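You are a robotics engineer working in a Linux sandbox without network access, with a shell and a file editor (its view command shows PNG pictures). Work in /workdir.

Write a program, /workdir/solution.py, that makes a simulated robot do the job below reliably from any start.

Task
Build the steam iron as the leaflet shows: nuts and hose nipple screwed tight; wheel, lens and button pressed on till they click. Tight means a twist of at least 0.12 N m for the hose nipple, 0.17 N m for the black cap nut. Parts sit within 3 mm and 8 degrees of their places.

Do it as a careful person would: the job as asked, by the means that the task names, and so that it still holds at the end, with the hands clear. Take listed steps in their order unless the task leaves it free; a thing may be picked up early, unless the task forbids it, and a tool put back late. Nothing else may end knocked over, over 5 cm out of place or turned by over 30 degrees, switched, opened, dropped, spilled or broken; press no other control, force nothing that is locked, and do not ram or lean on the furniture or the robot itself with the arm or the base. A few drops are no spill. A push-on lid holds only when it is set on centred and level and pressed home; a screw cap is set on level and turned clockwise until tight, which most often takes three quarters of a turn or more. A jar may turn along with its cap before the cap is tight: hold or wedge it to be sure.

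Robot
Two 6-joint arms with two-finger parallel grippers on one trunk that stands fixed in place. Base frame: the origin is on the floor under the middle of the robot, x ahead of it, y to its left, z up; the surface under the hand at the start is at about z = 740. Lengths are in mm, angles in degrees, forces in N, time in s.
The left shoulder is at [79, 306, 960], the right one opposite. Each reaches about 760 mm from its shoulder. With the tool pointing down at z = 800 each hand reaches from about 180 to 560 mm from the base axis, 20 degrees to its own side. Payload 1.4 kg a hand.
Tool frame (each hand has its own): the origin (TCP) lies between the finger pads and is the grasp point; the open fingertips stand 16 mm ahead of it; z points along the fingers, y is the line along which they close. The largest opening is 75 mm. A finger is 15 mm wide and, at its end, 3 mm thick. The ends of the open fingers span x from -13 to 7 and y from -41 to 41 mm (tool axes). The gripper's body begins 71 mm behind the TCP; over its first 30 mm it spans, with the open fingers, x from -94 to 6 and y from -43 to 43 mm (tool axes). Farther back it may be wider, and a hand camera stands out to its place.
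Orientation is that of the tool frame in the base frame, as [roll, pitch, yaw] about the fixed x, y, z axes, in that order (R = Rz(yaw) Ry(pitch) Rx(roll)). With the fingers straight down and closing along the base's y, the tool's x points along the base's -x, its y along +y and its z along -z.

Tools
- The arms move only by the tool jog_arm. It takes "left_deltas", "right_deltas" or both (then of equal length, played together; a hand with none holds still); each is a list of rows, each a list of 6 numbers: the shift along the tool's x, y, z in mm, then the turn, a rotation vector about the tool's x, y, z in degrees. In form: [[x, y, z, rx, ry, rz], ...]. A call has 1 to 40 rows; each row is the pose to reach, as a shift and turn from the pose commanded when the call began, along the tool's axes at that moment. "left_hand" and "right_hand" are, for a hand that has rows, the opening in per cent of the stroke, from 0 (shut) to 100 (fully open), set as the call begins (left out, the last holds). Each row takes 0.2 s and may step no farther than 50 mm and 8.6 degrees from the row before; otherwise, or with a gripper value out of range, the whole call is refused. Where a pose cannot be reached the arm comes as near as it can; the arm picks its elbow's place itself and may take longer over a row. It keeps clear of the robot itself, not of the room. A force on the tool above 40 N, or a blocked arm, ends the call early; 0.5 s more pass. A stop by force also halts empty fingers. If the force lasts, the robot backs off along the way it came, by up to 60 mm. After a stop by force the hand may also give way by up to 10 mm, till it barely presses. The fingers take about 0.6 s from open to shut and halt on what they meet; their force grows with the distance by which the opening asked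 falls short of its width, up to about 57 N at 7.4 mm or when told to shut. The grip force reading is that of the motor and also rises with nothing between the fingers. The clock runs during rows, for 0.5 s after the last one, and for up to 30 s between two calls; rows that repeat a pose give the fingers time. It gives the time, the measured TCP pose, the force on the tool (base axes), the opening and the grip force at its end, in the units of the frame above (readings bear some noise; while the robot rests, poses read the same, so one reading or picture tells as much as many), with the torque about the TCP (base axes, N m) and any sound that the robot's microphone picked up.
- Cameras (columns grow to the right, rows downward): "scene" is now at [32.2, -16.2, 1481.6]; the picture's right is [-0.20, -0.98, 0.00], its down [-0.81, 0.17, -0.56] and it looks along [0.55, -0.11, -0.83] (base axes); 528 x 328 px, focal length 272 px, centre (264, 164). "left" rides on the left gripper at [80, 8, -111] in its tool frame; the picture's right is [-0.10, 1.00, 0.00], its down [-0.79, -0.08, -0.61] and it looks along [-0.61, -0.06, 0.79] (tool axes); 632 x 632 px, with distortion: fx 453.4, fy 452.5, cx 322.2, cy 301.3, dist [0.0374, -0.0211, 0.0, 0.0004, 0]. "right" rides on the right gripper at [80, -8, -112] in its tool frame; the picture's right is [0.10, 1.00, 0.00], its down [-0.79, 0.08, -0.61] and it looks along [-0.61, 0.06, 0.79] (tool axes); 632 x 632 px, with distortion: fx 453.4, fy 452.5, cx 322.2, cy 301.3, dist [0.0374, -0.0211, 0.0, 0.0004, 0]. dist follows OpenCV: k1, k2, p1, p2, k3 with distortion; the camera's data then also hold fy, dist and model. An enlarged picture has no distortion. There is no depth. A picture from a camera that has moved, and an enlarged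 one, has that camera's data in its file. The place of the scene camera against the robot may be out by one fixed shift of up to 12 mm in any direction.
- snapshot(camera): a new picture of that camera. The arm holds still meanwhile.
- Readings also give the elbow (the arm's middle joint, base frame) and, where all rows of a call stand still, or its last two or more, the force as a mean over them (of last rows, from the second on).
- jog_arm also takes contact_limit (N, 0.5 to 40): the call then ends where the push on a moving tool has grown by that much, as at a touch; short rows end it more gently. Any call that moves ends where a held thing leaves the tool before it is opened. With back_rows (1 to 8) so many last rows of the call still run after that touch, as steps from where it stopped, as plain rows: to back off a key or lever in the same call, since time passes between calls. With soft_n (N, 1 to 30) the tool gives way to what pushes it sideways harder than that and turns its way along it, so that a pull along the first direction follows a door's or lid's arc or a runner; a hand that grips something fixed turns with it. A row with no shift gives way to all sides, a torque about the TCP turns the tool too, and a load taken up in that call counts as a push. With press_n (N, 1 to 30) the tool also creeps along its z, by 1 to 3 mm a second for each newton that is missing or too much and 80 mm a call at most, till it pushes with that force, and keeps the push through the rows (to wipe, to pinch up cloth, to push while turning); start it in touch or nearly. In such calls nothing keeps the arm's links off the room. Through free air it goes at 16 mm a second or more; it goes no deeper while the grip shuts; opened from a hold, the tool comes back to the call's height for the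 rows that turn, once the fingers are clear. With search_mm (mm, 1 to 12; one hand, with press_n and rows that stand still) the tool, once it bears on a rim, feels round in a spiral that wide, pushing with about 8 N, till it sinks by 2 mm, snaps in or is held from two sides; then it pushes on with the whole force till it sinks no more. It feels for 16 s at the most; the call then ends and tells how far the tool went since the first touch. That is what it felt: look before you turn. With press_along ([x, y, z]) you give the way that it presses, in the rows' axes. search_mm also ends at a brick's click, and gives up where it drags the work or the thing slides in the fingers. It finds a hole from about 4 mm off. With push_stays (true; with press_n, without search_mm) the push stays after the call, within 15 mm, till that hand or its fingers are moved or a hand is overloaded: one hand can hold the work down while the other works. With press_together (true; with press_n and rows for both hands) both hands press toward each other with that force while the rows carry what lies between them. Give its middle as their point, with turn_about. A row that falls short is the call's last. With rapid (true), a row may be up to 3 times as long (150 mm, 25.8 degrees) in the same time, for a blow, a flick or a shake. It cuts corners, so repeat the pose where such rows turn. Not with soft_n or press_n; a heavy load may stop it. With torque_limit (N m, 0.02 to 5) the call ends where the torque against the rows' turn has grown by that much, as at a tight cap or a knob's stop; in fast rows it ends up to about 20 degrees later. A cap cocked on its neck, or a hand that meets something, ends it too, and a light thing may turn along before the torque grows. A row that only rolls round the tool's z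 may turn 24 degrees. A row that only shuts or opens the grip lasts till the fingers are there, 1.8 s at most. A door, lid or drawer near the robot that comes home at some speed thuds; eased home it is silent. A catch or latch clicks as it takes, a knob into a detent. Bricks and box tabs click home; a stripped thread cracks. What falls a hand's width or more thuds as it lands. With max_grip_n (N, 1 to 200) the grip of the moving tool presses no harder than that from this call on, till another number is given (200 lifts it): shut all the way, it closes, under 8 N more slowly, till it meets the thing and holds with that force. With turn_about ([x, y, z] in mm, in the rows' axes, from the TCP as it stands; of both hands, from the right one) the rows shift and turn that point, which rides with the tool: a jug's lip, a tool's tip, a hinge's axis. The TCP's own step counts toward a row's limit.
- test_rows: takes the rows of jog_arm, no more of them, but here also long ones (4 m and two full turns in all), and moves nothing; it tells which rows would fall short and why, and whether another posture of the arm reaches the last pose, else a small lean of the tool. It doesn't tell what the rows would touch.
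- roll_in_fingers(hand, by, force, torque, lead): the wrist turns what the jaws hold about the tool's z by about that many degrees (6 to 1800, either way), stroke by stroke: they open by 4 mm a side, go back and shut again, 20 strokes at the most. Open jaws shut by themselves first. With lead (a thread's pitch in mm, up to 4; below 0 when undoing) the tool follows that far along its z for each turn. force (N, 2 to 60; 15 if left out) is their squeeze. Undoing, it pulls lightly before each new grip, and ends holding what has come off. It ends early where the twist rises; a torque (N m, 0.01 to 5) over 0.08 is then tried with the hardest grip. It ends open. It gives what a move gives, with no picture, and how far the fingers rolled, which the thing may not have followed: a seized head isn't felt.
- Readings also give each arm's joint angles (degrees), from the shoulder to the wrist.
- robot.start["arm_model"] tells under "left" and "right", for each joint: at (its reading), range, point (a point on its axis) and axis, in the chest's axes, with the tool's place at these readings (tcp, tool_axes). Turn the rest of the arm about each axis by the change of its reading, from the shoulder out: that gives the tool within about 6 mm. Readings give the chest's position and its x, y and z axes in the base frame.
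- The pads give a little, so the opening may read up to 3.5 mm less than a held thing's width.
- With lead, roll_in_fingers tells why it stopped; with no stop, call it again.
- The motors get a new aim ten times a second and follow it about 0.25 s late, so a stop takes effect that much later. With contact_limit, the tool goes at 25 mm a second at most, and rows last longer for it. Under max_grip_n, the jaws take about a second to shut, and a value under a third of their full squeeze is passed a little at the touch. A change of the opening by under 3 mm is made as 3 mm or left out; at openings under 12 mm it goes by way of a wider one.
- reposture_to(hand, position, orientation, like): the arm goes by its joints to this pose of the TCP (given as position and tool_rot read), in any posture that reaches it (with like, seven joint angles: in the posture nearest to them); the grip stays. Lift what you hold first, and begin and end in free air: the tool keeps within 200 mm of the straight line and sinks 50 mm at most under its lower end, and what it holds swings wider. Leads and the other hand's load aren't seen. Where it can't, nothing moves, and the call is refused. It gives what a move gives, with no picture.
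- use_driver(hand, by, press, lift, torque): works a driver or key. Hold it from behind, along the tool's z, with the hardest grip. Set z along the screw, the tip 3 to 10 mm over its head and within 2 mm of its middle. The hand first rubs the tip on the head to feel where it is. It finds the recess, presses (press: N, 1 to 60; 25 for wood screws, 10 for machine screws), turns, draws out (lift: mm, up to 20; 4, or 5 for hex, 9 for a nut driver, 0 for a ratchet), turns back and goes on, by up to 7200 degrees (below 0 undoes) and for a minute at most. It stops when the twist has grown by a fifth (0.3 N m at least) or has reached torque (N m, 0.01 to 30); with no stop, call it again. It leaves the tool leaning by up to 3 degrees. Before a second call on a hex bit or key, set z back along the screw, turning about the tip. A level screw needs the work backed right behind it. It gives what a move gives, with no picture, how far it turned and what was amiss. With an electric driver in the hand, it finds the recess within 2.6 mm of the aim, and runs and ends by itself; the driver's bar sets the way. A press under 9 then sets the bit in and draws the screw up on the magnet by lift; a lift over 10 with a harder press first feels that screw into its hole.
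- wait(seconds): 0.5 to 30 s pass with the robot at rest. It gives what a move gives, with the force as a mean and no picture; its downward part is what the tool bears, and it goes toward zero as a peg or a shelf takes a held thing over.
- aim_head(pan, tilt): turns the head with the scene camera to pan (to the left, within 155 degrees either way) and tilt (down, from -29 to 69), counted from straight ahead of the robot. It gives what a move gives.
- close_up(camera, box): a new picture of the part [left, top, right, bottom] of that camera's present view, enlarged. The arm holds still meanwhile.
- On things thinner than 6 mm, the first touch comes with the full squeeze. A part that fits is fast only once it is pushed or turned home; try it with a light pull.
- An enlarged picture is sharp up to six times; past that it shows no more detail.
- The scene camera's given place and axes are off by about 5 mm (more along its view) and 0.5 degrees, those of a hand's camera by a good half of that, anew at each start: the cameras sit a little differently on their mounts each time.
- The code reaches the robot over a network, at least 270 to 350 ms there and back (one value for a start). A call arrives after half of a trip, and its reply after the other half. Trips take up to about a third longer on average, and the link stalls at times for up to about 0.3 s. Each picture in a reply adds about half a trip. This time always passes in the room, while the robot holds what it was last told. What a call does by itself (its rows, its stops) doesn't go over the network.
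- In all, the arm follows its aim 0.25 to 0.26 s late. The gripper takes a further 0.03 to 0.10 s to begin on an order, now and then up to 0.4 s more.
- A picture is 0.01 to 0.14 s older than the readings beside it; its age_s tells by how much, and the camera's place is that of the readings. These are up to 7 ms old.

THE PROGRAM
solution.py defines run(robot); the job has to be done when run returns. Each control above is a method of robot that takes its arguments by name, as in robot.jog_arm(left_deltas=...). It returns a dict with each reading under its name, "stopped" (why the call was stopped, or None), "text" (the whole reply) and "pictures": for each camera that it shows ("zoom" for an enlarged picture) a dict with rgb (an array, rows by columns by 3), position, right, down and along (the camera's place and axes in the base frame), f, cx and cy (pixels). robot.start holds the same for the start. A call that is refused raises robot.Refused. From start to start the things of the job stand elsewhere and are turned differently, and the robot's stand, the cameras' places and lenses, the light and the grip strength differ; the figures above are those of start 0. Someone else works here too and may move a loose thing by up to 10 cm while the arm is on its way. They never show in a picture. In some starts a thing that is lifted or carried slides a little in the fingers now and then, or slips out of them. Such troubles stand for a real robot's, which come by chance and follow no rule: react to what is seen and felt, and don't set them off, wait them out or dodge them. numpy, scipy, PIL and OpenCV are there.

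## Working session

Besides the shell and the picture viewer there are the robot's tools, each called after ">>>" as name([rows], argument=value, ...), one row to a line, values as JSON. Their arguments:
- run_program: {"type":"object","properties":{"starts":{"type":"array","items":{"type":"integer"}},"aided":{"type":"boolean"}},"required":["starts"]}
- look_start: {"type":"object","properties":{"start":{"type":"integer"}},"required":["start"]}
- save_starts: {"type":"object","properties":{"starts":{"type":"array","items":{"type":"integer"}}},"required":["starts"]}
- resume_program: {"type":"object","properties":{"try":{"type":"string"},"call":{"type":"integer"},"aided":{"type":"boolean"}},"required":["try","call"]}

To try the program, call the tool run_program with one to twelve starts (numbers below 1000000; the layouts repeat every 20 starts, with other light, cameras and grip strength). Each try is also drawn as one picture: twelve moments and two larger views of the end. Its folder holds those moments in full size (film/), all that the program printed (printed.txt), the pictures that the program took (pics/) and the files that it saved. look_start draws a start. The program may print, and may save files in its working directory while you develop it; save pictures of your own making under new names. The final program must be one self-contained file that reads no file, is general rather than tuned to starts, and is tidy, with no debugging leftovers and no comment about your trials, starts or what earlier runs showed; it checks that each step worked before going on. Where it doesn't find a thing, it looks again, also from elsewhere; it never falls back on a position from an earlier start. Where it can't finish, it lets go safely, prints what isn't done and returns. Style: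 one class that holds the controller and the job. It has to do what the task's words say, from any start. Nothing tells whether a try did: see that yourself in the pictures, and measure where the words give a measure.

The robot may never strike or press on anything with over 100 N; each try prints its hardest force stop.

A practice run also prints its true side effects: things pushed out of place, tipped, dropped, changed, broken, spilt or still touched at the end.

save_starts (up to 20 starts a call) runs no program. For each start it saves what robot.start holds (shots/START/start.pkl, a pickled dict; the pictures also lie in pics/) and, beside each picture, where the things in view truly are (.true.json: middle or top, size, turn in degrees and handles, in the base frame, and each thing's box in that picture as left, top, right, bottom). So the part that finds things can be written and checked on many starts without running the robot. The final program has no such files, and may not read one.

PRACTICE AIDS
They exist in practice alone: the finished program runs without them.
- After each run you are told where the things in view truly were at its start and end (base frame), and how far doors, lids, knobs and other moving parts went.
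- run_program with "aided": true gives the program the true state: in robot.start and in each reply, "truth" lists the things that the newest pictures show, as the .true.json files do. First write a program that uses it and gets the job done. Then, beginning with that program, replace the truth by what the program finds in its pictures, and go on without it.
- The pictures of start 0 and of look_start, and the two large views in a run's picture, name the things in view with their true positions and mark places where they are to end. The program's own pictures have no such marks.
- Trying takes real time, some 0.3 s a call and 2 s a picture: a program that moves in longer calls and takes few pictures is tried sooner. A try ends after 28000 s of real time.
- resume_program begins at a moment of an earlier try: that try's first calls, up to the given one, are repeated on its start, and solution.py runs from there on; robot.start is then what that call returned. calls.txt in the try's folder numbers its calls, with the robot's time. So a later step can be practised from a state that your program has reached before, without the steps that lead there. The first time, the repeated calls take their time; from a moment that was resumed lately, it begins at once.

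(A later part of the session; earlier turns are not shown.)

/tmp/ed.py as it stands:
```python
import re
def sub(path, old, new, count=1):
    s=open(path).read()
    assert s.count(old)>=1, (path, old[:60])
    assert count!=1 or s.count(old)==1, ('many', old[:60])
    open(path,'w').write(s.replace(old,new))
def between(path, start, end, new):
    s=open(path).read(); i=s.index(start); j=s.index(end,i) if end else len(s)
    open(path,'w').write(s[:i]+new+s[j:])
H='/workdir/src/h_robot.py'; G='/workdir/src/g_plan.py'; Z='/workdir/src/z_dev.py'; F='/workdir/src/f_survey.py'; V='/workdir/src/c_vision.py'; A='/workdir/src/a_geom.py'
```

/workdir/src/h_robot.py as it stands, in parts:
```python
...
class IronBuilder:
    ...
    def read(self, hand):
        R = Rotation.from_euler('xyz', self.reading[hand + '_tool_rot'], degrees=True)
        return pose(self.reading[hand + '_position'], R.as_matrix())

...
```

```bash
cd /workdir; sed -n 965,1300p src/h_robot.py
```

```text
                self.survey()

    # ------------------------------------------------------------------------- putting together

    def seat(self):
        """This step's seat on the iron, shifted with the part that guides it."""
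        kind, seat, entry, _ = STEPS[self.done]
        for name in self.assembly():
            if kind_of(name) == GUIDES.get(kind):
                T = self.frames[name][1]
                return np.r_[apply(T, (*seat[:2], entry - T[2, 3]))[:2], seat[2]]
        return np.array(seat, float)

    def offsets(self, name):
        """Where the middle of a part's foot, or its two holes, stand from this step's seat."""
        ends = spots((-STUD_X, STUD_X) if kind_of(name) in LONG else (0,), (0,), 0)
        parent, T = self.frames[name]
        if parent in SIDE:
            T = inverse(self.where(IRON)) @ self.tool(parent) @ T
        return apply(T, ends) - ends - self.seat()

    def height(self, name):
        return self.offsets(name)[:, 2].max()

    def choose_spin(self, hand, name, present=None):
        """How a held part is best turned about its seat, as it lies in the fingers, and where it is let go."""
        kind, iron = KINDS[self.done], self.where(IRON)
        planned, width = self.puttings(self.done, iron[None])[hand][0, self.hold], holds(kind)[1][self.hold]
        ways = [(np.inf,)]
        for spin in np.flatnonzero(np.isfinite(planned)):
            T = pose(self.seat()) @ spins(kind)[spin] @ inverse(self.frames[name][1])
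            meant, (cost, drop) = seatings(self.done)[0][self.hold, spin], seating(self.done, T, width)
            slid, turned = np.linalg.norm(gap(meant, T).reshape(2, 3), axis=1)
            if not np.isfinite(cost) and (kind in LONG or slid < 3 and turned < np.radians(5)):
                cost, drop = seating(self.done, meant, width)
                cost += 4
            cost += planned[spin] + min(self.effort(hand, iron @ T), 10) - 2 * (spin == present)
            ways.append((cost, spin, drop))
        if not np.isfinite(min(ways)[0]):
            self.put_aside()
            raise RuntimeError('the seat of the %s cannot be reached with this hold' % kind)
        return min(ways)[1:]

    def mount(self, hand, name):
        """Brings a held part over its seat, lines it up by sight and puts it on."""
        kind, seat, entry, ending = STEPS[self.done]
        self.way = ('put', kind, hand, self.hold)
        (spin, drop), long, way_in = self.choose_spin(hand, name), kind in LONG, entry - seat[2]

        def at(height, shift=(0, 0)):
            place = self.where(IRON) @ pose(self.seat() + (*shift, height)) @ spins(kind)[spin]
            return place @ inverse(self.frames[name][1])

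        def hovering(shift):
            return swung(hand, at(way_in, shift), 6)

        def mouth():
            return apply(self.frames[name][1], (0, 0, STUD_TOP - entry if kind == 'cover' else 0))

        def sighting():
            spot = apply(self.tool(hand), mouth()) - UP * 45 * (kind == 'cover')
            return hand, [IRON, name], spot, 1.8 if long else 3.0

        def gone_in():
            self.relax(hand)
            self.look(*sighting())
            self.log('entered', kind, way_in - self.height(name), self.offsets(name).round(1).tolist(), self.snapped)  #dev
            deep = way_in - self.height(name) > (4.5 if ending == 'slide' else 2.5)
            return self.snapped or deep and np.linalg.norm(self.offsets(name)[:, :2], axis=1).max() < 3 + 1.5 * long

        top, aside = CLEAR - seat[2], ASIDE.get(kind, 0)
        for _ in range(2):
            self.travel(hand, min(at(top, (0, aside)), at(top, (0, -aside)), key=lambda T: self.effort(hand, T)))
            if not self.look(hand, [IRON, name]):
                self.find(hand, [IRON, name], (apply(self.where(IRON), seat) + self.where(name)[:3, 3]) / 2, 1.8)
            better, drop = self.choose_spin(hand, name, spin)
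            if better == spin:
                break
            self.log('other spin', spin, better)  #dev
            spin = better
        if aside:
            self.move(hand, lifted(self.tool(hand), max(top - self.offsets(name)[:, 2].min(), 0)))
        self.move(hand, at(top), speed=25.0)
        if top > way_in + 30:
            self.settle(hand, at(top), 2.5, mouth(), long)
        depth, misses, self.snapped = max(way_in - 12, -2), [], False
        for attempt, (x, y, share) in enumerate(TRIALS):
            bias = -share * np.mean(misses, 0).clip(-2.5, 2.5) if misses else np.zeros(2)
            if attempt:
                self.move(hand, lifted(self.tool(hand), way_in + 4 - self.offsets(name)[:, 2].min()), speed=6.0)
            if attempt > 1 or kind == 'cover':
                self.call_witness(hand)
            self.move(hand, hovering(bias + (x, y)), speed=14.0)
            for count, tolerance in enumerate((1.2, 0.55, 0.55, 0.7, 0.9)[attempt > 0:]):
                self.settle(hand, hovering(bias + (x, y)), tolerance, mouth(), long, True)
                self.find(*sighting())
                miss = np.linalg.norm(self.miss(hand, hovering(bias + (x, y)), mouth(), long, True)[0])
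                self.log('hover', kind, miss, self.offsets(name).round(1).tolist(), bias)  #dev
                if miss > 9 and count:
                    raise RuntimeError('something keeps the %s from its seat' % kind)
                if miss < min(tolerance + 0.25, 0.8):
                    break
            start = self.tool(hand)
            arc = [swung(hand, start, rise) for rise in np.linspace(0, at(way_in - 2)[2, 3] - start[2, 3], 4)]
            self.follow(hand, arc + line(arc[-1], at(depth, bias)), speed=3.0, learn=False)
            if gone_in():
                break
            misses.append(self.offsets(name)[:, :2].mean(0) - bias - (x, y))
            centred = np.linalg.norm(self.offsets(name)[0, :2]) < 1 and self.height(name) < way_in + 2
            if ending in ('snap', 'push') and centred:
                self.move(hand, at(depth), speed=3.0, learn=False)
                self.push(hand, PUSH[ending])
            elif (attempt % 3 == 2 or ending == 'push') and not long and lean_of(start) > np.radians(150):
                self.move(hand, at(depth), speed=3.0, learn=False)
                self.push(hand, 8, search_mm=4)
                self.move(hand, at(depth), speed=3.0, learn=False)
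            else:
                continue
            if gone_in():
                break
        else:
            raise RuntimeError('the %s did not go on' % kind)
        if ending == 'slide':
            for _ in range(3):
                with contextlib.suppress(RuntimeError):
                    self.move(hand, at(drop - 1), speed=5.0, learn=False, contact_limit=22)
                if self.height(name) < drop + 6:
                    break
                self.relax(hand)
                self.look(*sighting())
        elif ending != 'lay':
            self.push(hand, 10 if ending == 'snap' and self.snapped else PUSH[ending])
        self.log('seated', kind, self.height(name), self.snapped)  #dev
        self.let_go_at = self.height(name)
        place = pose(self.seat() + UP * (ending == 'screw') * self.height(name)) @ spins(kind)[spin]
        self.forget(name)
        self.add(name, IRON, place, spread(0.5, 0.5, 1.2, 0.2, 0.2, 0.6 * long))
        self.open_fingers(hand, opening_for(self.width(hand) + 1, 3.5))

    def sweep(self, hand, name, point, width):
        """The longest clockwise run of yaws at which an upright tool fits about a point of a part on the iron."""
        centre, world = apply(self.where(name), point), self.world([name])
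        yaws = bearing(hand, centre) + np.radians(np.arange(120, -121, -7.5))
        tools = np.array([tool_pose(centre, yaw) for yaw in yaws])
        return yaws[longest_run([effort < 2.5 and effort + crowding(T, width, world, TABLE) < 3.5
                                 for T, effort in zip(tools, self.effort(hand, tools))])]

    def come_to(self, name, point, width):
        """Brings the fingers of the hand that can turn most about a point of a part there; gives it and its yaws."""
        sweeps = {hand: self.sweep(hand, name, point, width) for hand in SIDE}
        hand = max(SIDE, key=lambda hand: len(sweeps[hand]) * (1 if hand in self.parked else 1.4))
        if not len(sweeps[hand]):
            raise RuntimeError('the %s cannot be reached on the iron' % kind_of(name))

        def goal(height):
            T = tool_pose(apply(self.where(name), point), np.median(sweeps[hand]))
            return self.aloft(hand, T, T[2, 3] + height)

        if np.linalg.norm(gap(self.tool(hand), goal(0))[:3]) > 6 or lean_of(self.tool(hand)) < np.radians(175):
            self.travel(hand, goal(TABLE + CLEAR + 25 - goal(0)[2, 3]), width)
            for height in (25, 0):
                self.find(hand, [IRON])
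                self.move(hand, goal(height), speed=14.0)
                self.settle(hand, goal(height), 1.2, PAD)
        return hand, sweeps[hand]

    def tighten(self, name):
        """Turns a part clockwise till it resists with more than the twist that is asked, also in a new grip."""
        kind = kind_of(name)
        point, width = holds(kind)[0][0][:3, 3], holds(kind)[1][0]
        hand, yaws = self.come_to(name, point, opening_for(width, 4))
        if len(yaws) < 5:
            raise RuntimeError('there is no room to turn the %s' % kind)

        def tools():
            return np.array([tool_pose(apply(self.where(name), point), yaw) for yaw in yaws])

        squeeze, resisted = 5.5, 0
        for _ in range(450 // len(yaws)):
            here = np.argmin([span(gap(self.tool(hand), T)) for T in tools()])
            back = paced(hand, self.aim(hand, [self.tool(hand), *tools()[here::-1]]), 46.0, 3.0)
            self.drive(hand, [self.angles[hand]] * 4 + back, opening_for(width, 4))
            self.doubts[IRON] = self.doubts[IRON] + spread(1, 1, 0, 0, 0, 1)
            self.doubts[name] = self.doubts[name] + spread(0, 0, 0.6, 0, 0, 0)
            self.find(hand, [IRON, name])
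            self.settle(hand, tools()[0], 1.2, PAD)
            self.set_fingers(hand, width - squeeze)
            goals, twists = self.aim(hand, lifted(tools(), -2)), []
            for stage in np.split(goals, range(4, len(goals) - 2, 6)):
                reply = self.drive(hand, list(stage), learn=False)
                if reply['stopped'] or self.width(hand) < width - 3:
                    raise RuntimeError('the fingers lost the %s' % kind)
                twists.append(reply[hand + '_ft_torque'][2] - WRIST_DRAG)
                if twists[-1] > TIGHT[kind]:
                    break
            self.log('stroke', kind, 7.5 * len(yaws), 'h', self.height(name), np.array(twists) + WRIST_DRAG, 'lag', np.degrees(stage[-1] - self.angles[hand])[5], 'w', self.width(hand), reply[hand + '_gripper_force'])  #dev
            resisted = resisted + 1 if twists[-1] > TIGHT[kind] else 0
            if resisted > 1 and len(twists) == 1 or resisted > 3 and self.height(name) < 3.5:
                self.open_fingers(hand, opening_for(width, 4))
                return hand
            if np.median(twists) > 0.03:
                squeeze = 9.0
        raise RuntimeError('the %s did not get tight' % kind)

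    def tamp(self, name):
        """Presses on a part with the tips of the shut fingers."""
        point = (24 * (kind_of(name) in LONG), 0, self.shapes[name]['skin'][:, 2].max() + 20)
        hand, _ = self.come_to(name, point, 0)
        self.push(hand, {'snap': 33, 'push': 27}.get(STEPS[self.done][3], 12))
        return hand

    def inspect(self, hand, name):
        """Draws back and looks at a part on its seat, from other places too if need be."""
        self.rise(hand, TABLE + CLEAR + 20)
        centre, seated = apply(self.where(IRON), self.seat()), level(self.seat(), yaw_of(self.frames[name][1]))
        depth = 0.7 if STEPS[self.done][3] in ('lay', 'slide') else 1.5
        doubt = spread(0.6, 0.6, depth, 0.2, 0.2, 0.6 * (kind_of(name) in LONG))
        stuck, seen_from = lifted(seated, self.let_go_at), []
        for _ in range(3):
            for T in (seated, stuck)[:1 + (self.let_go_at > 6)]:
                self.add(name, IRON, T, doubt)
                if self.look(hand, [IRON, name], self.where(name)[:3, 3], 1.8 if kind_of(name) in LONG else 3.0):
                    self.log('check', name, self.height(name), self.frames[name][1][:2, 3] - STEPS[self.done][1][:2], self.snapped)  #dev
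                    return
            self.add(name, IRON, seated, doubt)
            tools = [T for T in self.viewpoints(hand, centre, TABLE + CLEAR + 45 - centre[2], (0, 13, 24))
                     if all(span(gap(T, other)) > 300 for other in seen_from)]
            if not tools or len(seen_from) == 2:
                break
            seen_from.append(tools[0])
            self.travel(hand, tools[0], 60)
        if self.look(hand, [IRON], centre):
            self.forget(name)
        raise RuntimeError('the %s is not seen on its seat' % kind_of(name))

    def do_step(self):
        """Does what is still to be done for the present step, and checks it."""
        kind, seat, _, ending = STEPS[self.done]
        if not any(map(self.carried, SIDE)) and len(self.assembly()) == self.done + 1:
            reached = np.isfinite(list(self.puttings(self.done, self.where(IRON)[None]).values())).any()
            if self.station is None or span(gap(self.station, self.where(IRON))) > 35 or not reached:
                self.shift_iron()
                self.station = self.where(IRON)
            if self.done == 0:
                self.gather()
        if self.part_for(self.done) in self.loose():
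            self.fetch()
        name = self.part_for(self.done)
        hand = self.frames[name][0]
        if hand in SIDE:
            self.mount(hand, name)
        elif ending != 'screw':
            hand = self.tamp(name)
        if ending == 'screw':
            hand = self.tighten(name)
        for tamped in range(3):
            hand = self.tamp(name) if tamped else hand
            self.inspect(hand, name)
            if self.height(name) < 3.5 and (self.snapped or ending != 'snap' or tamped == 2):
                if ending == 'snap' and not self.snapped:
                    print('The %s was pressed home, but no click was heard.' % kind)
                T = self.frames[name][1]
                place = level(seat + np.r_[(T[:2, 3] - seat[:2]).clip(-1.5, 1.5), 0], yaw_of(T))
                return self.add(name, IRON, place, spread(0.7, 0.7, 0.3, 0.1, 0.1, 0.5 * (kind in LONG)))
        raise RuntimeError('the %s is not home' % kind)

    # ------------------------------------------------------------------------- the job

    def free_hands(self):
        """Opens the hands that hold no loose part, and sets the iron down if it is held."""
        for hand in SIDE:
            for name in self.carried(hand):
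                self.frames[hand] = (None, self.tool(hand))
                if name == IRON:
                    self.set_down(hand, IRON, level([*self.where(IRON)[:2, 3], TABLE], yaw_of(self.where(IRON))))
                elif self.width(hand) < 2:
                    self.forget(name)
                    self.trouble_at = self.tool(hand)[:3, 3]
            if hand not in self.parked and not self.carried(hand):
                self.open_fingers(hand, opening_for(self.width(hand), 4))

    def put_aside(self):
        """Sets what is held down on the table."""
        for hand in SIDE:
            for name in self.carried(hand):
                way = (np.inf,)
                if self.hold is not None:
                    taking = {other: np.full(len(holds(kind_of(name))[0]), np.inf) for other in SIDE}
                    taking[hand][self.hold] = 0
                    way = self.choose_stop(name, taking)
                if not np.isfinite(way[0]):
                    self.hold = None
                    way = self.choose_release(name, [(0, hand, inverse(self.frames[name][1]), self.width(hand))])
                if np.isfinite(way[0]):
                    self.stop_over(hand, name, way[-1])

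    def take_stock(self):
        """Empties the hands and finds everything anew; the more setbacks there were, the less is taken on trust."""
        self.free_hands()
        if len(self.failed) in (3, 5):
            self.doubt_readings()
        if any(map(self.carried, SIDE)):
            self.find_iron(*self.head_map())
            self.put_aside()
        if not any(map(self.carried, SIDE)):
            self.survey()
        if len(self.failed) in (2, 4):
            self.disturbed |= set(names_of(KINDS[self.done])) & set(self.loose())

    def build(self):
        """Goes through the steps; after a setback it takes stock anew and tries again."""
        troubles = RuntimeError, ValueError, LookupError, self.robot.Refused
        self.find_mounts()
        while self.done < len(STEPS) and len(self.failed) < 8:
            try:
                self.way = ()
                if self.failed or IRON not in self.shapes:
                    self.take_stock()
                self.begin()  #dev
                self.do_step()
                self.done, self.failed = self.done + 1, []
            except troubles as trouble:
                print('Setback:', trouble)
                self.log('SETBACK', self.done, trouble, self.way, '' if isinstance(trouble, RuntimeError) else traceback.format_exc())  #dev
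                self.failed.append(self.way)
        for action in (self.free_hands, self.put_aside, *(functools.partial(self.park, hand) for hand in SIDE)):
            with contextlib.suppress(*troubles):
                action()
        left = KINDS[self.done:]
        print('Not done: ' + ', '.join(left) if left else 'The iron is built.')


def run(robot):
    IronBuilder(robot).build()
```

```bash
cd /workdir; python3 - <<'E'
exec(open('/tmp/ed.py').read())
sub(H,"{'snap': 33, 'push': 27}","{'snap': 30, 'push': 26}")
E
grep -E "SETBACK|search|survey (therm|fuse)|rake|examine|upright|stop " runs/030_start131/log.txt | cut -c1-330 | head -70; cat runs/030_start131/printed.txt | tail -12; ls runs/030_start131 | grep -v -E "^(look|state|exam)" | head -20
```

```text
  15.2 c14 survey thermostat [(0.67, [786.0, 227.0]), (0.23, [786.0, 227.0]), (0.14, [804.0, 232.0])]
  15.2 c14 survey fuse [(0.73, [518.0, 200.0])]
  88.1 c35 stop inf 
  88.1 c35 stop 13.65 left 5 [510. 510.]
  99.5 c40 SETBACK 0 the element is not seen where it was ('take', 'element', 'left', np.int64(5)) 
 113.4 c51 survey thermostat [(0.7, [786.0, 227.0]), (0.23, [786.0, 227.0]), (0.13, [804.0, 232.0])]
 113.4 c51 survey fuse [(0.71, [518.0, 200.0])]
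 126.0 c53 stop inf 
 132.5 c57 examine element 0 ['0.82:0F', '0.79:0', '0.79:0', '0.78:0', '0.78:1', '0.78:0', '0.78:0', '0.78:0', '0.78:0'] [[  0.     0.     1.  ]
 132.5 c60 stop 13.97 left 5 [510. 510.]
 196.3 c80 rake [795.59 230.78 739.99] [-77.66   7.31   0.  ] 2 [(2, 34, 9), (4, 15, 8), (6, 15, 7), (8, 15, 6), (10, 15, 5)] 6
 421.1 c196 SETBACK 2 the fuse is not seen where it was ('take', 'fuse', 'left', np.int64(1)) 
 434.8 c207 survey thermostat [(0.66, [720.0, 233.0]), (0.29, [720.0, 233.0]), (0.12, [736.0, 239.0])]
 434.8 c207 survey fuse [(0.14, [521.0, 196.0])]
 442.4 c215 search fuse 2 [(0.37, [527.0, 201.0, 746.0]), (0.1, [719.0, 230.0, 779.0]), (-0.15, [539.0, -182.0, 784.0]), (-0.18, [519.0, -210.0, 780.0]), (-0.08, [353.0, 84.0, 758.0]), (-0.12, [313.0, -79.0, 755.0]), (-0.18, [518.0, -218.0, 783.0]), (-0.13, [363.0, -70.0, 776.0])]
 455.8 c219 examine fuse 2 ['0.47:89F', '0.46:90F', '0.39:70', '0.37:90F', '0.36:24', '0.35:89F', '0.34:24', '0.33:56', '0.33:0F'] [[ -0.99   0.15   0.  ]
 468.1 c223 examine fuse 2 ['0.29:28', '0.29:41', '0.26:0F', '0.25:35', '0.25:10', '0.24:90F', '0.24:89F', '0.24:50', '0.24:73'] [[  0.03   0.48   0.88]
 476.2 c226 search fuse 2 [(0.36, [516.0, 200.0, 750.0]), (0.19, [728.0, 238.0, 779.0]), (0.07, [440.0, 188.0, 762.0]), (0.15, [771.0, 229.0, 746.0]), (0.16, [521.0, 200.0, 749.0]), (-0.04, [430.0, 178.0, 750.0]), (-0.05, [706.0, 243.0, 745.0]), (-0.04, [447.0, 195.0, 750.0])]
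 484.5 c230 examine fuse 2 ['0.43:90F', '0.41:89F', '0.37:25', '0.36:21', '0.36:89F', '0.34:71', '0.34:2', '0.34:0F', '0.34:70'] [[  0.99  -0.15  -0.  ]
 496.9 c234 examine fuse 2 ['0.34:63', '0.31:89F', '0.31:90F', '0.30:29', '0.30:90F', '0.29:62', '0.26:5', '0.26:22', '0.25:50'] [[ -0.68  -0.58   0.45]
 504.8 c238 examine fuse 2 ['0.33:26', '0.28:7', '0.28:90F', '0.27:90F', '0.27:90', '0.27:89F', '0.26:31', '0.26:0F', '0.25:90F'] [[ -0.44   0.     0.9 ]
 516.4 c241 search fuse 2 [(0.63, [372.0, 211.0, 762.0]), (0.12, [313.0, 48.0, 742.0]), (-0.03, [311.0, -114.0, 742.0]), (-0.1, [318.0, -30.0, 758.0]), (-0.12, [317.0, -65.0, 758.0]), (-0.08, [357.0, 81.0, 758.0]), (-0.1, [372.0, -18.0, 768.0]), (-0.09, [401.0, -16.0, 758.0])]
 525.3 c245 examine fuse 2 ['0.58:15', '0.34:9', '0.33:89F', '0.32:89F', '0.32:89F', '0.31:0F', '0.28:89F', '0.28:88', '0.27:90F'] [[ -0.24   0.09   0.97]
 525.3 c248 upright fuse 2 49 0.70 left 9.82 0.00 [480.  270.  743.4]
 537.8 c253 SETBACK 2 the fuse is not seen where it was () 
 553.1 c264 survey thermostat [(0.7, [720.0, 233.0]), (0.29, [720.0, 233.0]), (0.06, [741.0, 240.0])]
 553.1 c264 survey fuse [(0.14, [521.0, 196.0])]
 560.6 c272 search fuse 2 [(0.37, [527.0, 201.0, 746.0]), (0.1, [720.0, 231.0, 779.0]), (-0.15, [539.0, -182.0, 784.0]), (-0.18, [519.0, -210.0, 780.0]), (-0.08, [353.0, 84.0, 758.0]), (-0.13, [314.0, -79.0, 755.0]), (-0.18, [518.0, -218.0, 783.0]), (-0.13, [362.0, -71.0, 776.0])]
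 574.0 c276 examine fuse 2 ['0.47:89F', '0.46:89F', '0.46:90F', '0.46:90F', '0.42:81', '0.41:86', '0.37:21', '0.37:27', '0.37:22'] [[ -0.98   0.2    0.  ]
 585.9 c280 examine fuse 2 ['0.27:48', '0.27:0F', '0.27:8', '0.27:29', '0.26:32', '0.25:90F', '0.25:90F', '0.25:23', '0.24:77'] [[  0.65   0.37   0.67]
 594.1 c283 search fuse 2 [(0.37, [514.0, 201.0, 749.0]), (0.17, [729.0, 238.0, 779.0]), (0.05, [432.0, 192.0, 762.0]), (0.14, [772.0, 229.0, 746.0]), (0.17, [522.0, 200.0, 749.0]), (-0.05, [710.0, 245.0, 745.0]), (-0.05, [442.0, 195.0, 749.0]), (-0.03, [454.0, 184.0, 746.0])]
 602.6 c287 examine fuse 2 ['0.49:94', '0.49:90F', '0.48:90F', '0.41:75', '0.40:32', '0.38:28', '0.37:89F', '0.34:0F', '0.34:74'] [[  0.97  -0.23  -0.08]
 614.9 c291 examine fuse 2 ['0.37:65', '0.30:60', '0.30:31', '0.25:23', '0.25:0F', '0.24:90F', '0.24:90F', '0.24:90F', '0.24:90F'] [[ -0.62  -0.66   0.42]
 622.5 c295 examine fuse 2 ['0.39:89F', '0.36:89F', '0.35:32', '0.35:0F', '0.32:90F', '0.32:1', '0.30:89', '0.28:90F', '0.28:31'] [[ -0.29   0.96   0.  ]
 634.1 c298 search fuse 2 [(0.62, [373.0, 211.0, 762.0]), (0.14, [312.0, 49.0, 742.0]), (-0.1, [317.0, -38.0, 758.0]), (-0.12, [317.0, -76.0, 758.0]), (-0.08, [384.0, 79.0, 758.0]), (-0.11, [373.0, -18.0, 768.0]), (-0.09, [417.0, -33.0, 758.0]), (-0.09, [420.0, -53.0, 758.0])]
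 643.2 c302 examine fuse 2 ['0.58:14', '0.49:6', '0.35:89F', '0.34:89F', '0.33:33', '0.31:0F', '0.29:90F', '0.29:90F', '0.28:90F'] [[ -0.21   0.14   0.97]
 643.2 c305 upright fuse 2 66 0.68 left 8.68 0.00 [480.  270.  743.4]
 656.2 c310 SETBACK 2 the fuse is not seen where it was () 
 671.8 c321 survey thermostat [(0.7, [720.0, 233.0]), (0.28, [720.0, 233.0]), (0.12, [736.0, 238.0])]
 671.8 c321 survey fuse [(0.13, [521.0, 196.0])]
 679.4 c329 search fuse 2 [(0.37, [527.0, 201.0, 746.0]), (0.1, [719.0, 230.0, 779.0]), (-0.15, [539.0, -182.0, 784.0]), (-0.18, [519.0, -210.0, 780.0]), (-0.08, [356.0, 82.0, 758.0]), (-0.12, [313.0, -79.0, 755.0]), (-0.18, [518.0, -218.0, 783.0]), (-0.11, [376.0, -1.0, 767.0])]
 690.8 c333 examine fuse 2 ['0.50:90F', '0.49:90F', '0.49:89F', '0.41:0F', '0.41:22', '0.41:38', '0.40:23', '0.39:26', '0.39:75'] [[  1.    -0.07  -0.  ]
 700.2 c337 examine fuse 2 ['0.50:60', '0.50:54', '0.48:62', '0.47:52', '0.42:3', '0.41:34', '0.41:89F', '0.39:89F', '0.36:90F'] [[ -0.87   0.05   0.48]
 707.9 c340 search fuse 2 [(0.34, [528.0, 198.0, 743.0]), (0.19, [729.0, 240.0, 764.0]), (0.1, [686.0, 175.0, 745.0]), (0.06, [680.0, 156.0, 746.0]), (0.09, [746.0, 197.0, 746.0]), (0.06, [441.0, 184.0, 762.0]), (0.06, [757.0, 195.0, 746.0]), (0.03, [679.0, 138.0, 746.0])]
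 715.2 c344 examine fuse 2 ['0.50:89F', '0.50:89F', '0.49:90F', '0.49:90F', '0.49:33', '0.45:85', '0.45:82', '0.43:33', '0.38:82'] [[ -0.99   0.13   0.  ]
 725.6 c348 examine fuse 2 ['0.47:66', '0.45:56', '0.40:90F', '0.40:89F', '0.39:55', '0.36:90F', '0.36:90F', '0.36:81', '0.36:97'] [[ -0.63   0.66   0.4 ]
 734.1 c352 examine fuse 2 ['0.40:29', '0.35:90F', '0.34:28', '0.34:90F', '0.32:28', '0.32:90F', '0.32:47', '0.31:63', '0.31:89F'] [[  0.44  -0.23   0.87]
 743.3 c356 examine fuse 2 ['0.37:0F', '0.34:19', '0.34:5', '0.34:89F', '0.33:90F', '0.32:89F', '0.31:89F', '0.31:75', '0.30:89F'] [[ -0.     0.     1.  ]
 753.9 c359 search fuse 2 [(0.5, [619.0, -120.0, 759.0]), (0.36, [659.0, -122.0, 761.0]), (0.51, [463.0, -133.0, 743.0]), (0.4, [458.0, -127.0, 760.0]), (0.27, [446.0, -117.0, 746.0]), (0.16, [592.0, -112.0, 756.0]), (0.25, [377.0, 116.0, 742.0]), (0.22, [442.0, 29.0, 739.0])]
 767.3 c364 examine fuse 2 ['0.45:37', '0.43:48', '0.41:22', '0.40:0F', '0.39:61', '0.39:73', '0.38:89F', '0.37:89F', '0.36:3'] [[  -0.6     0.09    0.8 ]
 776.3 c368 examine fuse 2 ['0.50:27', '0.47:0F', '0.47:12', '0.44:32', '0.43:51', '0.39:76', '0.38:27', '0.38:90F', '0.37:32'] [[  -0.44   -0.16    0.89]
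 785.1 c372 examine fuse 2 ['0.46:0F', '0.40:21', '0.39:89F', '0.38:41', '0.37:23', '0.36:31', '0.35:90F', '0.34:31', '0.34:26'] [[  -0.      0.      1.  ]
 795.5 c376 examine fuse 2 ['0.52:58', '0.50:0F', '0.50:46', '0.48:89F', '0.48:67', '0.46:63', '0.46:89F', '0.45:35', '0.44:90F'] [[  -0.83   -0.19    0.53]
 804.1 c379 search fuse 2 [(0.49, [664.0, -155.0, 756.0]), (0.5, [435.0, -90.0, 746.0]), (0.42, [436.0, -68.0, 746.0]), (0.26, [659.0, -177.0, 761.0]), (0.64, [415.0, 169.0, 750.0]), (0.4, [436.0, -49.0, 746.0]), (0.55, [410.0, 147.0, 750.0]), (0.31, [435.0, -28.0, 746.0])]
 817.7 c384 examine fuse 2 ['0.48:32', '0.46:33', '0.39:34', '0.35:23', '0.34:90F', '0.34:15', '0.33:4', '0.33:63', '0.30:89F'] [[ -0.54   0.02   0.84]
 827.5 c388 examine fuse 2 ['0.52:19', '0.33:90F', '0.29:12', '0.29:90F', '0.28:62', '0.27:94', '0.26:54', '0.26:89F', '0.25:89F'] [[ -0.28   0.18   0.94]
 844.5 c393 examine fuse 2 ['0.72:3', '0.59:0F', '0.53:7', '0.50:9', '0.47:8', '0.43:90F', '0.40:86', '0.39:17', '0.38:82'] [[ -0.05   0.03   1.  ]
 859.7 c400 examine fuse 2 ['0.60:64', '0.52:90F', '0.45:67', '0.43:90F', '0.43:89F', '0.43:2', '0.42:90F', '0.42:62', '0.41:89F'] [[  -0.86   -0.27    0.43]
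 878.0 c407 search fuse 2 [(0.3, [841.0, 246.0, 746.0]), (0.19, [838.0, 274.0, 746.0]), (0.35, [841.0, 378.0, 745.0]), (0.22, [839.0, 318.0, 746.0]), (0.23, [839.0, 336.0, 746.0]), (0.72, [376.0, 282.0, 759.0]), (0.15, [819.0, 250.0, 746.0]), (0.12, [824.0, 304.0, 746.0])]
 883.5 c411 examine fuse 2 ['0.48:30', '0.48:36', '0.40:90F', '0.40:9', '0.34:90F', '0.33:90F', '0.33:34', '0.32:0F', '0.32:89F'] [[ -0.49   0.14   0.86]
 900.7 c415 search fuse 2 [(0.38, [593.0, -314.0, 749.0]), (0.22, [311.0, -361.0, 746.0]), (0.28, [607.0, -288.0, 746.0]), (0.17, [309.0, -340.0, 746.0]), (0.32, [407.0, -299.0, 746.0]), (0.2, [615.0, -268.0, 750.0]), (0.32, [404.0, -356.0, 743.0]), (0.12, [309.0, -317.0, 746.0])]
 906.0 c419 examine fuse 2 ['0.54:19', '0.52:10', '0.52:10', '0.41:18', '0.38:90F', '0.37:22', '0.37:90F', '0.34:89F', '0.34:90F'] [[   0.01   -0.33    0.94]
 922.2 c426 examine fuse 2 ['0.56:21', '0.44:6', '0.41:16', '0.38:13', '0.37:90F', '0.36:0F', '0.36:33', '0.35:90F', '0.35:89F'] [[  -0.12   -0.34    0.93]
 935.1 c433 examine fuse 2 ['0.58:23', '0.45:21', '0.44:0F', '0.41:17', '0.41:89F', '0.40:44', '0.39:90F', '0.36:89F', '0.35:89F'] [[  -0.1    -0.4     0.91]
 949.1 c440 examine fuse 2 ['0.58:37', '0.54:38', '0.48:42', '0.45:0F', '0.44:41', '0.40:5', '0.37:8', '0.36:90F', '0.35:89F'] [[  -0.34   -0.51    0.79]
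 949.1 c443 SETBACK 2 no fuse was found () 
 966.3 c454 survey thermostat [(0.66, [720.0, 233.0]), (0.28, [720.0, 233.0]), (0.13, [737.0, 239.0])]
 966.3 c454 survey fuse [(0.14, [521.0, 196.0])]
 973.6 c462 search fuse 2 [(0.37, [527.0, 201.0, 746.0]), (0.11, [719.0, 230.0, 779.0]), (-0.15, [539.0, -182.0, 784.0]), (-0.18, [519.0, -200.0, 780.0]), (-0.08, [353.0, 84.0, 758.0]), (-0.12, [313.0, -79.0, 755.0]), (-0.18, [518.0, -218.0, 783.0]), (-0.11, [376.0, 0.0, 767.0])]
 985.0 c466 examine fuse 2 ['0.46:90F', '0.46:21', '0.46:89F', '0.46:90F', '0.46:20', '0.43:31', '0.41:0F', '0.39:68', '0.37:22'] [[  1.    -0.07  -0.  ]
Setback: the element is not seen where it was
Setback: the fuse is not seen where it was
Setback: the fuse is not seen where it was
Setback: the fuse is not seen where it was
Setback: no fuse was found
Setback: the fuse cannot be picked up where it lies
Setback: the fuse cannot be picked up where it lies
Setback: no fuse was found
Setback: no fuse was found
Not done: fuse, thermostat, spacer, spacer, cover, wheel, lens, nipple, post, post, handle, washer, washer, nut, nut, button
calls.txt
film
film.png
log.txt
pics
printed.txt
solution.py
```

```bash
cd /workdir; cat src/f_survey.py; cat src/z_dev.py | sed -n 1,110p
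```

```text
# ----------------------------------------------------------------------------- finding the parts from above

MAP_X, MAP_Y = (150.0, 900.0), (-720.0, 720.0)
LONG = ('soleplate', 'cover', 'plate', 'handle', 'element')

# Ranges of log(red / green), log(blue / green) and log brightness, counted from those of the bench.
COLOURS = {
    'table': ((-0.06, 0.06), (-0.06, 0.08), (-1.0, 0.5)),
    'tray': ((-0.15, 0.06), (0.25, 0.6), (-0.7, 0.6)),
    'steel': ((0.14, 0.28), (0.03, 0.18), (-0.4, 0.9)),
    'white': ((0.12, 0.32), (-0.02, 0.17), (0.5, 2.0)),
    'dark': ((0.12, 0.3), (0.05, 0.24), (-3.0, -0.3)),
    'black': ((-0.08, 0.26), (0.08, 0.45), (-3.0, -0.8)),
    'red': ((1.05, 3.0), (-0.4, 0.5), (-1.5, 0.6)),
    'brown': ((0.55, 1.0), (-0.16, 0.12), (-1.0, 0.2)),
    'copper': ((0.52, 0.8), (-0.4, -0.12), (-0.6, 0.7)),
    'cork': ((0.4, 0.54), (-0.42, -0.22), (-0.3, 0.7)),
    'yellow': ((0.3, 0.6), (-3.5, -1.1), (-0.35, 0.8)),
    'brass': ((0.15, 0.75), (-3.0, -0.5), (-2.0, -0.4)),
    'green': ((-0.8, -0.3), (-0.5, -0.12), (-1.3, 0.3)),
}


def spots(xs, ys, z):
    return cuboid(xs, ys, (z,))


def halo(r, height):
    """Points beside a round part that is seen from the side of -x."""
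    points = circle(r + 3.5, 0, 12)
    points[points[:, 0] > 1, 2] = height
    return np.vstack([points, spots((0,), (-r - 3.5, r + 3.5), height / 2)])


def hull_halo(z):
    return raised(hull_outline(-127, 96, 101, (23, 36, 47, 55, 60, 63, 64, 64, 63, 61, 25)), z)


# Where each part shows which colour; the first colour is the one that is sought.
SWATCHES = {
    'soleplate': {'steel': np.vstack([spots((-25, 0, 25, 50, 80), (-44, 44), 13), spots((-102, -90, 83), (0,), 13),
                                      spots((-70,), (-26, 26), 13)]), 'ground': hull_halo(6)},
    'cover': {'dark': spots((-60, -25, 20, 35, 60, 72), (-14, 14), 45), 'ground': hull_halo(20),
              'steel': np.vstack([spots((-45, -20), (-32, 32), 35), spots((5, 25, 45), (40,), 35),
                                  spots((-97, -90), (0,), 35)])},
    'plate': {'dark': np.vstack([spots((-53, -26, 0, 26, 53), (-21, 21), 8), spots((20, 26, 32), (0,), 8)]),
              'ground': np.vstack([spots((-50, 0, 50), (-33, 33), 4), spots((-64, 64), (-20, 20), 4),
                                   spots((0, FUSE_X), (0,), 6)])},
    'handle': {'cork': spots((-81, -60, -30, 0, 30, 62), (-8, 8), 22),
               'ground': np.vstack([spots((-70, -10, 50), (-24, 24), 11), spots((-96, 78), (-8, 8), 11)])},
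    'element': {'copper': np.vstack([spots((-40, -10, 20, 45), (-28, 28), 6), spots((-62,), (-19, 19), 6),
                                     [(-70, 0, 6)]]),
                'white': spots((68,), (-29, -10, 10, 29), 19), 'ground': spots((-30, 0, 30), (-40, -15, 15, 40), 2)},
    'thermostat': {'green': np.array([(-12, 0, 12), (-9, 8, 12), (-9, -8, 12), (-8, 0, 19), (0, 9, 19), (0, -9, 19)]),
                   'ground': halo(12.5, 19)},
    'wheel': {'steel': circle(6, 14, 6), 'dark': circle(12.5, 14, 8), 'ground': halo(15.5, 13)},
    'post': {'black': cuboid((-7,), (-4, 4), (6, 18, 30, 39)), 'dark': circle(6, 45, 6), 'ground': halo(8.5, 45)},
    'nut': {'dark': np.vstack([circle(7, 18, 6), [(0, 0, 18)]]), 'black': spots((-10,), (-4, 4), 7),
            'ground': halo(11.2, 16)},
    'nipple': {'brass': np.vstack([circle(7.5, 12, 6), [(-10, 0, 6), (-5, 0, 18)]]), 'ground': halo(10.2, 29)},
    'spacer': {'white': circle(5.8, 15.5, 8), 'ground': halo(8, 15.5)},
    'lens': {'yellow': circle(3.5, 13, 6), 'ground': halo(7, 12)},
    'button': {'red': circle(4, 13, 6), 'ground': halo(7.7, 12)},
    'fuse': {'brown': cuboid((-5.3,), (-2, 2), (8, 12)), 'steel': circle(2, 21, 4), 'ground': halo(6, 21)},
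    'washer': {'steel': circle(6.5, 2.6, 10), 'ground': circle(14, 0, 12)},
}


def camera_pose(picture):
    u, _, v = np.linalg.svd(np.c_[picture['right'], picture['down'], picture['along']])
    return pose(picture['position'], u @ v)


def map_points(rows, columns, z=TRAY_FLOOR):
    return np.stack(np.broadcast_arrays(MAP_X[1] - rows, MAP_Y[1] - columns, z), -1)


def table_map(pictures, camera):
    """Joins a camera's pictures to a view straight down, a pixel to a mm at the trays' floor, and gives its camera."""
    eye = camera[:3, 3]
    floor = map_points(*np.mgrid[:MAP_X[1] - MAP_X[0], :MAP_Y[1] - MAP_Y[0]])
    total, weights = np.zeros(floor.shape, np.float32), np.full(floor.shape[:2], 1e-6, np.float32)
    for picture in pictures:
        local = apply(inverse(camera), floor)
        uv = local[..., :2] / local[..., 2:].clip(1) * picture['f'] + [picture['cx'] - 0.5, picture['cy'] - 0.5]
        weight = np.minimum(uv, picture['rgb'].shape[1::-1] - uv - 1).min(2).clip(0, 30)
        total += weight[..., None] * sample(np.asarray(picture['rgb'], np.float32), uv)
        weights += weight
    picture = {'rgb': total / weights[..., None], 'f': eye[2] - TRAY_FLOOR, 'cx': MAP_Y[1] - eye[1] + 0.5,
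               'cy': MAP_X[1] - eye[0] + 0.5}
    downward = np.array([[0, -1, 0], [-1, 0, 0], [0, 0, -1.0]])
    return dict(make_view(picture, 'map'), seen=weights > 3), pose(eye, downward)


def colour_maps(image):
    """How well each pixel fits each colour, from 0 to 1."""
    logs = np.log(image + 4)
    tone = np.dstack([logs[..., 0] - logs[..., 1], logs[..., 2] - logs[..., 1], logs.mean(2)])
    tone -= np.median(tone[(tone[..., 0] < -0.1) & (tone[..., 1] < tone[..., 0] + 0.33) & (tone[..., 2] > 3)], 0)

    def match(ranges):
        miss = [np.maximum(np.maximum(low - tone[..., k], tone[..., k] - high), 0) / soft
                for k, ((low, high), soft) in enumerate(zip(ranges, (0.04, 0.05, 0.12)))]
        return np.exp(-sum(m * m for m in miss))

    def smooth(values):
        return cv2.GaussianBlur(cv2.resize(values, None, fx=0.1, fy=0.1, interpolation=cv2.INTER_AREA), (0, 0), 2.5)

    ground = np.maximum(match(COLOURS['table']), match(COLOURS['tray']))
    tone[..., 2] -= cv2.resize(smooth(ground * (tone[..., 2] - 0.05)) / (smooth(ground) + 0.02), ground.shape[::-1])
    maps = {name: match(ranges) for name, ranges in COLOURS.items()}
    return dict(maps, ground=np.maximum(maps['table'], maps['tray']))


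def likely_poses(view, camera, colours, kind, z, allowed, count):
    """The best poses, with their scores, at which a part's swatches lie on their colours."""
    swatches = SWATCHES[kind]
    key, points = next(iter(swatches.items()))
    stride, size = (4, 41) if kind in LONG else (1, 7)
    near = cv2.blur(colours[key] * allowed, (size * (2 if kind == 'element' else 1),) * 2) > 0.08
    rows, columns = (stride * k for k in np.nonzero((near & allowed)[::stride, ::stride]))
    if not len(rows):
        return []
    eye = camera[:3, 3]
    places = eye + (map_points(rows, columns) - eye) * (eye[2] - z - points[0, 2]) / (eye[2] - TRAY_FLOOR)
    places[:, 2] = z
    away = np.arctan2(places[:, 1] - eye[1], places[:, 0] - eye[0])
    yaws = [np.full(len(places), a) for a in np.radians(np.arange(0, 360, 6))] if kind in LONG else [away]
    scores = np.ones((len(yaws), len(places)))
    for score, yaw in zip(scores, yaws):
        for colour, points in swatches.items():
            keep = np.flatnonzero(score > 0.15)
            turned = np.exp(1j * yaw[keep])[:, None] * (points[:, 0] + 1j * points[:, 1])
            world = places[keep, None] + np.stack(np.broadcast_arrays(turned.real, turned.imag, points[:, 2]), -1)
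            uv = project(view, camera, world)[0].round().astype(int).clip(0, np.array(allowed.shape[::-1]) - 1)
            score[keep] *= 0.05 + 0.95 * colours[colour][uv[..., 1], uv[..., 0]].mean(1)
    found = []
    while len(found) < count and scores.max() > 0.15:
        k, i = np.unravel_index(scores.argmax(), scores.shape)
        found.append((scores[k, i], level(places[i], yaws[k][i])))
        alike = np.abs(wrap(np.array(yaws) - yaws[k][i])) < 1.0
        scores[alike & (np.linalg.norm(places - places[i], axis=1) < (40 if kind in LONG else 15))] = 0
    return found


def refined(view, camera, kind, T, score, fitted):
    """Fits a part, with what is fitted to it, to the map; gives the score with the edges' say, and the pose."""
    frames = {'map': (None, camera), kind: (None, T), **{name: (kind, place) for name, place in fitted.items()}}
    shapes = {name: SHAPES[kind_of(name)] for name in [kind, *fitted]}
    sights = [(view, name) for name in shapes]
    doubt = spread(5, 5, 0, 0, 0, 4) if kind in LONG else spread(3, 3, 0, 0, 0, 0)
    frames, support, _ = fit(frames, shapes, sights, {kind: doubt}, [(view, list(shapes))])
    shares, counts = np.transpose(support)
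    return score * (shares @ counts) / max(counts.sum(), 1), frames[kind][1]


def lies_on(mask, points):
    cells = (np.array([MAP_X[1], MAP_Y[1]]) - points[:, :2]).astype(int)
    return (cells >= 0).all() and (cells < mask.shape).all() and mask[tuple(cells.T)].all()


def paint(mask, view, camera, T, shape, value, corner=0):
    """Sets the pixels that a body takes up, in a mask that begins at a corner of the view."""
    for corners in shape['hulls']:
        uv = project(view, camera, apply(T, corners))[0] - corner
        cv2.fillConvexPoly(mask, cv2.convexHull(uv.clip(-9999, 9999).round().astype(np.int32)), value)


def blobs(mask, closing, least):
    """The outlines of the large patches of a mask."""
    mask = cv2.morphologyEx(mask.astype(np.uint8), cv2.MORPH_OPEN, np.ones((3, 3), np.uint8))
    mask = cv2.morphologyEx(mask, cv2.MORPH_CLOSE, np.ones((closing, closing), np.uint8))
    outlines = cv2.findContours(mask, cv2.RETR_EXTERNAL, cv2.CHAIN_APPROX_NONE)[0]
    return [outline[:, 0] for outline in outlines if cv2.contourArea(outline) > least]


TRAY = make_shape(hulls=[cuboid((s * 152, s * 160), (-133, 133), (0, 16)) for s in (1, -1)]
                  + [cuboid((-160, 160), (s * 125, s * 133), (0, 16)) for s in (1, -1)])
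RIB_HEIGHT = 8.0
RIB = make_shape(hulls=[cuboid((-12, 12), (-4, 4), (-RIB_HEIGHT, 0))])
LEAFLET = make_shape(hulls=[np.vstack([spots((0, 193), (-215, 215), 0), spots((96,), (-215, 215), 266)])])


def find_trays(colours, eye):
    """The trays' poses, with x along their longer side."""
    poses = []
    for outline in blobs(colours['tray'] > 0.6, 5, 35000):
        corners = map_points(*cv2.boxPoints(cv2.minAreaRect(outline)).T[::-1])
        corners = eye + (corners - eye) * (eye[2] - TRAY_RIM + 4) / (eye[2] - TRAY_FLOOR)
        side = max(corners[1] - corners[0], corners[2] - corners[1], key=np.linalg.norm)
        poses.append(level([*corners.mean(0)[:2], TABLE], np.arctan2(side[1], side[0])))
    return poses


def near_edge(outline):
    """The middle and the direction, away from the robot, of a patch's straight edge on the robot's side."""
    lowest = np.zeros(outline[:, 0].max() + 1)
    np.maximum.at(lowest, outline[:, 0], outline[:, 1])
    points = map_points(lowest, np.arange(len(lowest)))[lowest > 0]
    pairs = itertools.combinations(points[::25], 2)
    points = max((points[np.abs((points - a) @ np.cross(UP, unit(b - a))) < 4] for a, b in pairs), key=len)
    slope, x = np.polyfit(points[:, 1], points[:, 0], 1)
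    middle = np.mean(points[[0, -1], 1])
    return level((x + slope * middle, middle, TABLE), -np.arctan(slope))


# ---- development only
import pickle, time, traceback
np.set_printoptions(precision=2, suppress=True, linewidth=220)


_make_view, _fit = make_view, fit
LAST = {}


def make_view(picture, frame):
    return dict(_make_view(picture, frame), source={k: v for k, v in picture.items() if k != 'rgb'})


def fit(frames, shapes, sights, free, searches=()):
    LAST.update(frames=frames, sights=sights, free=free, searches=searches, time=time.time())
    return _fit(frames, shapes, sights, free, searches)


class Dev(IronBuilder):
    pictures = 0
    count = 0
    calls = 0

    def __init__(self, robot):
        self.file = open('log.txt', 'w')
        super().__init__(robot)

    def log(self, *words):
        def show(w):
            if isinstance(w, np.ndarray) and w.shape == (6,):
                return str(np.r_[w[:3], np.degrees(w[3:])])
            return '%.2f' % w if isinstance(w, float) else str(w)
        print('%6.1f c%d' % (self.reading['clock'], self.calls), *map(show, words), file=self.file, flush=True)
        if words[0] in ('check', 'stroke') or words[:2] == ('hover', 'cover'):
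            self.truth()

    known = None

    def truth(self):
        things = self.known['things'] if isinstance(self.known, dict) else self.known or []
        for sole in [t for t in things if t['name'] == 'soleplate']:
            back = inverse(level(sole['centre'], np.radians(sole['yaw'])))
            words = ['%s %s z%s t%s y%s' % (t['name'].split()[-1], apply(back, t['centre'])[:2].round(1), [z - 740 for z in t['foot_top_z']], t.get('tilt'), t['yaw'])
                     for t in things if t is not sole and (np.abs(apply(back, t['centre'])[:2]) < (110, 55)).all()]
            self.log('   truth', sole['centre'], sole['yaw'], ' | '.join(words))

    def call(self, tool, **arguments):
        reply = super().call(tool, **arguments)
        self.calls += 1
        if reply.get('truth'):
            self.known = reply['truth']
        for picture in reply.get('pictures', {}).values():
            picture['index'] = self.pictures
            self.pictures += 1
        if 'left_position' in reply:
            text = [l for l in reply['text'].split('\n') if not l.startswith(('stops so far', 'left_', 'right_', 'clock', 'chest', 'head pan', 'left joints allow', 'right joints allow'))]
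            if text and TALK:
                self.log('   text', tool, ' | '.join(text)[:400])
        return reply

    def drive(self, hand, goals, *a, **k):
        reply = super().drive(hand, goals, *a, **k)
        self.log('   drive', hand, len(goals), 'left deg', np.degrees(goals[-1] - self.angles[hand]).round(2).tolist(),
                 'mm', gap(self.read(hand), forward(hand, goals[-1]))[:3], 'F', list(map(float, self.reading[hand + '_ft_force'])), 'w', self.width(hand), 'q', np.degrees(self.angles[hand]).round().astype(int).tolist())
        return reply

    def note(self, hand, frames, shapes, sights, support, shares):
        self.count += 1
        views = list({id(v): v for v, _ in sights}.values())
        tiles, ids, spent = [], [id(v) for v in views], time.time() - LAST['time']
        pickle.dump(dict(frames=LAST['frames'], free=LAST['free'], hand=hand, width=self.width(hand), names=list(self.shapes), fitted=frames,
                         views=[(v['source'], v['frame']) for v in views], sights=[(ids.index(id(v)), n) for v, n in sights],
                         searches=[(ids.index(id(v)), n) for v, n in LAST['searches'] if id(v) in ids]), open('look%03d.pkl' % self.count, 'wb'))
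        for view in views:
            im = np.ascontiguousarray((255 * (view['image'].clip(0, 255) / 255) ** 0.7).astype('u1'))
            for v, name in sights:
                if v is view:
                    edges = model_edges(frames, shapes, view, name)
                    if len(edges[0]):
                        uv, normal, _, _ = edge_geometry(frames, view, name, *edges)
                        o, c = edge_candidates(view, uv, normal, 3)
                        for (u, w), ok in zip(uv, ((np.abs(o) < 1.5) * c).max(1) > 0.05):
                            cv2.circle(im, (int(u * 16), int(w * 16)), 13, (0, 255, 0) if ok else (255, 0, 255), -1, cv2.LINE_AA, 4)
            tiles.append(np.pad(im, ((0, 632 - im.shape[0]), (0, 0), (0, 0))) if im.shape[0] < 632 else im[:632])
        if tiles:
            cv2.imwrite('look%03d.jpg' % self.count, np.hstack(tiles)[..., ::-1], [1, 85])
        self.log('  look %d' % self.count, '%.1fs' % spent, np.array(shares), hand, 'hand moved', gap(self.frames[hand][1], frames[hand][1]),
                 ' '.join('%s%d:%.2f/%d' % (n[:4], [id(x) for x in views].index(id(v)), s, c) for (v, n), (s, c) in zip(sights, support) if c > 8))
        for name in self.carried(hand):
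            self.log('     load moved', gap(frames[hand][1] @ self.frames[name][1], world_pose(frames, name)))

    kept = 0

    def keep(self, hand, name, views, guesses, prior):
        self.kept += 1
        pickle.dump(dict(frames=self.frames, names=list(self.shapes), hand=hand, name=name, guesses=guesses, prior=prior, known=self.known,
                         views=[(v['source'], v['frame']) for v in views]), open('exam%02d.pkl' % self.kept, 'wb'))

    def truth_of(self, name):
        things = self.known['things'] if isinstance(self.known, dict) else self.known or []
        key = {'plate': 'pressure plate', 'handle': 'cork handle', 'fuse': 'fuse', 'cover': 'cover', 'nut': 'nut'}.get(kind_of(name), kind_of(name))
        self.log('   truly', [(t['centre'], t.get('tilt'), t['yaw'], t['foot_top_z']) for t in things if key in t['name']])

    def drop_test(self):
        rng = np.random.default_rng(int(abs(self.robot.start['left_position'][0]) * 10))
        self.find_mounts()
        self.survey()
        self.shift_iron()
```

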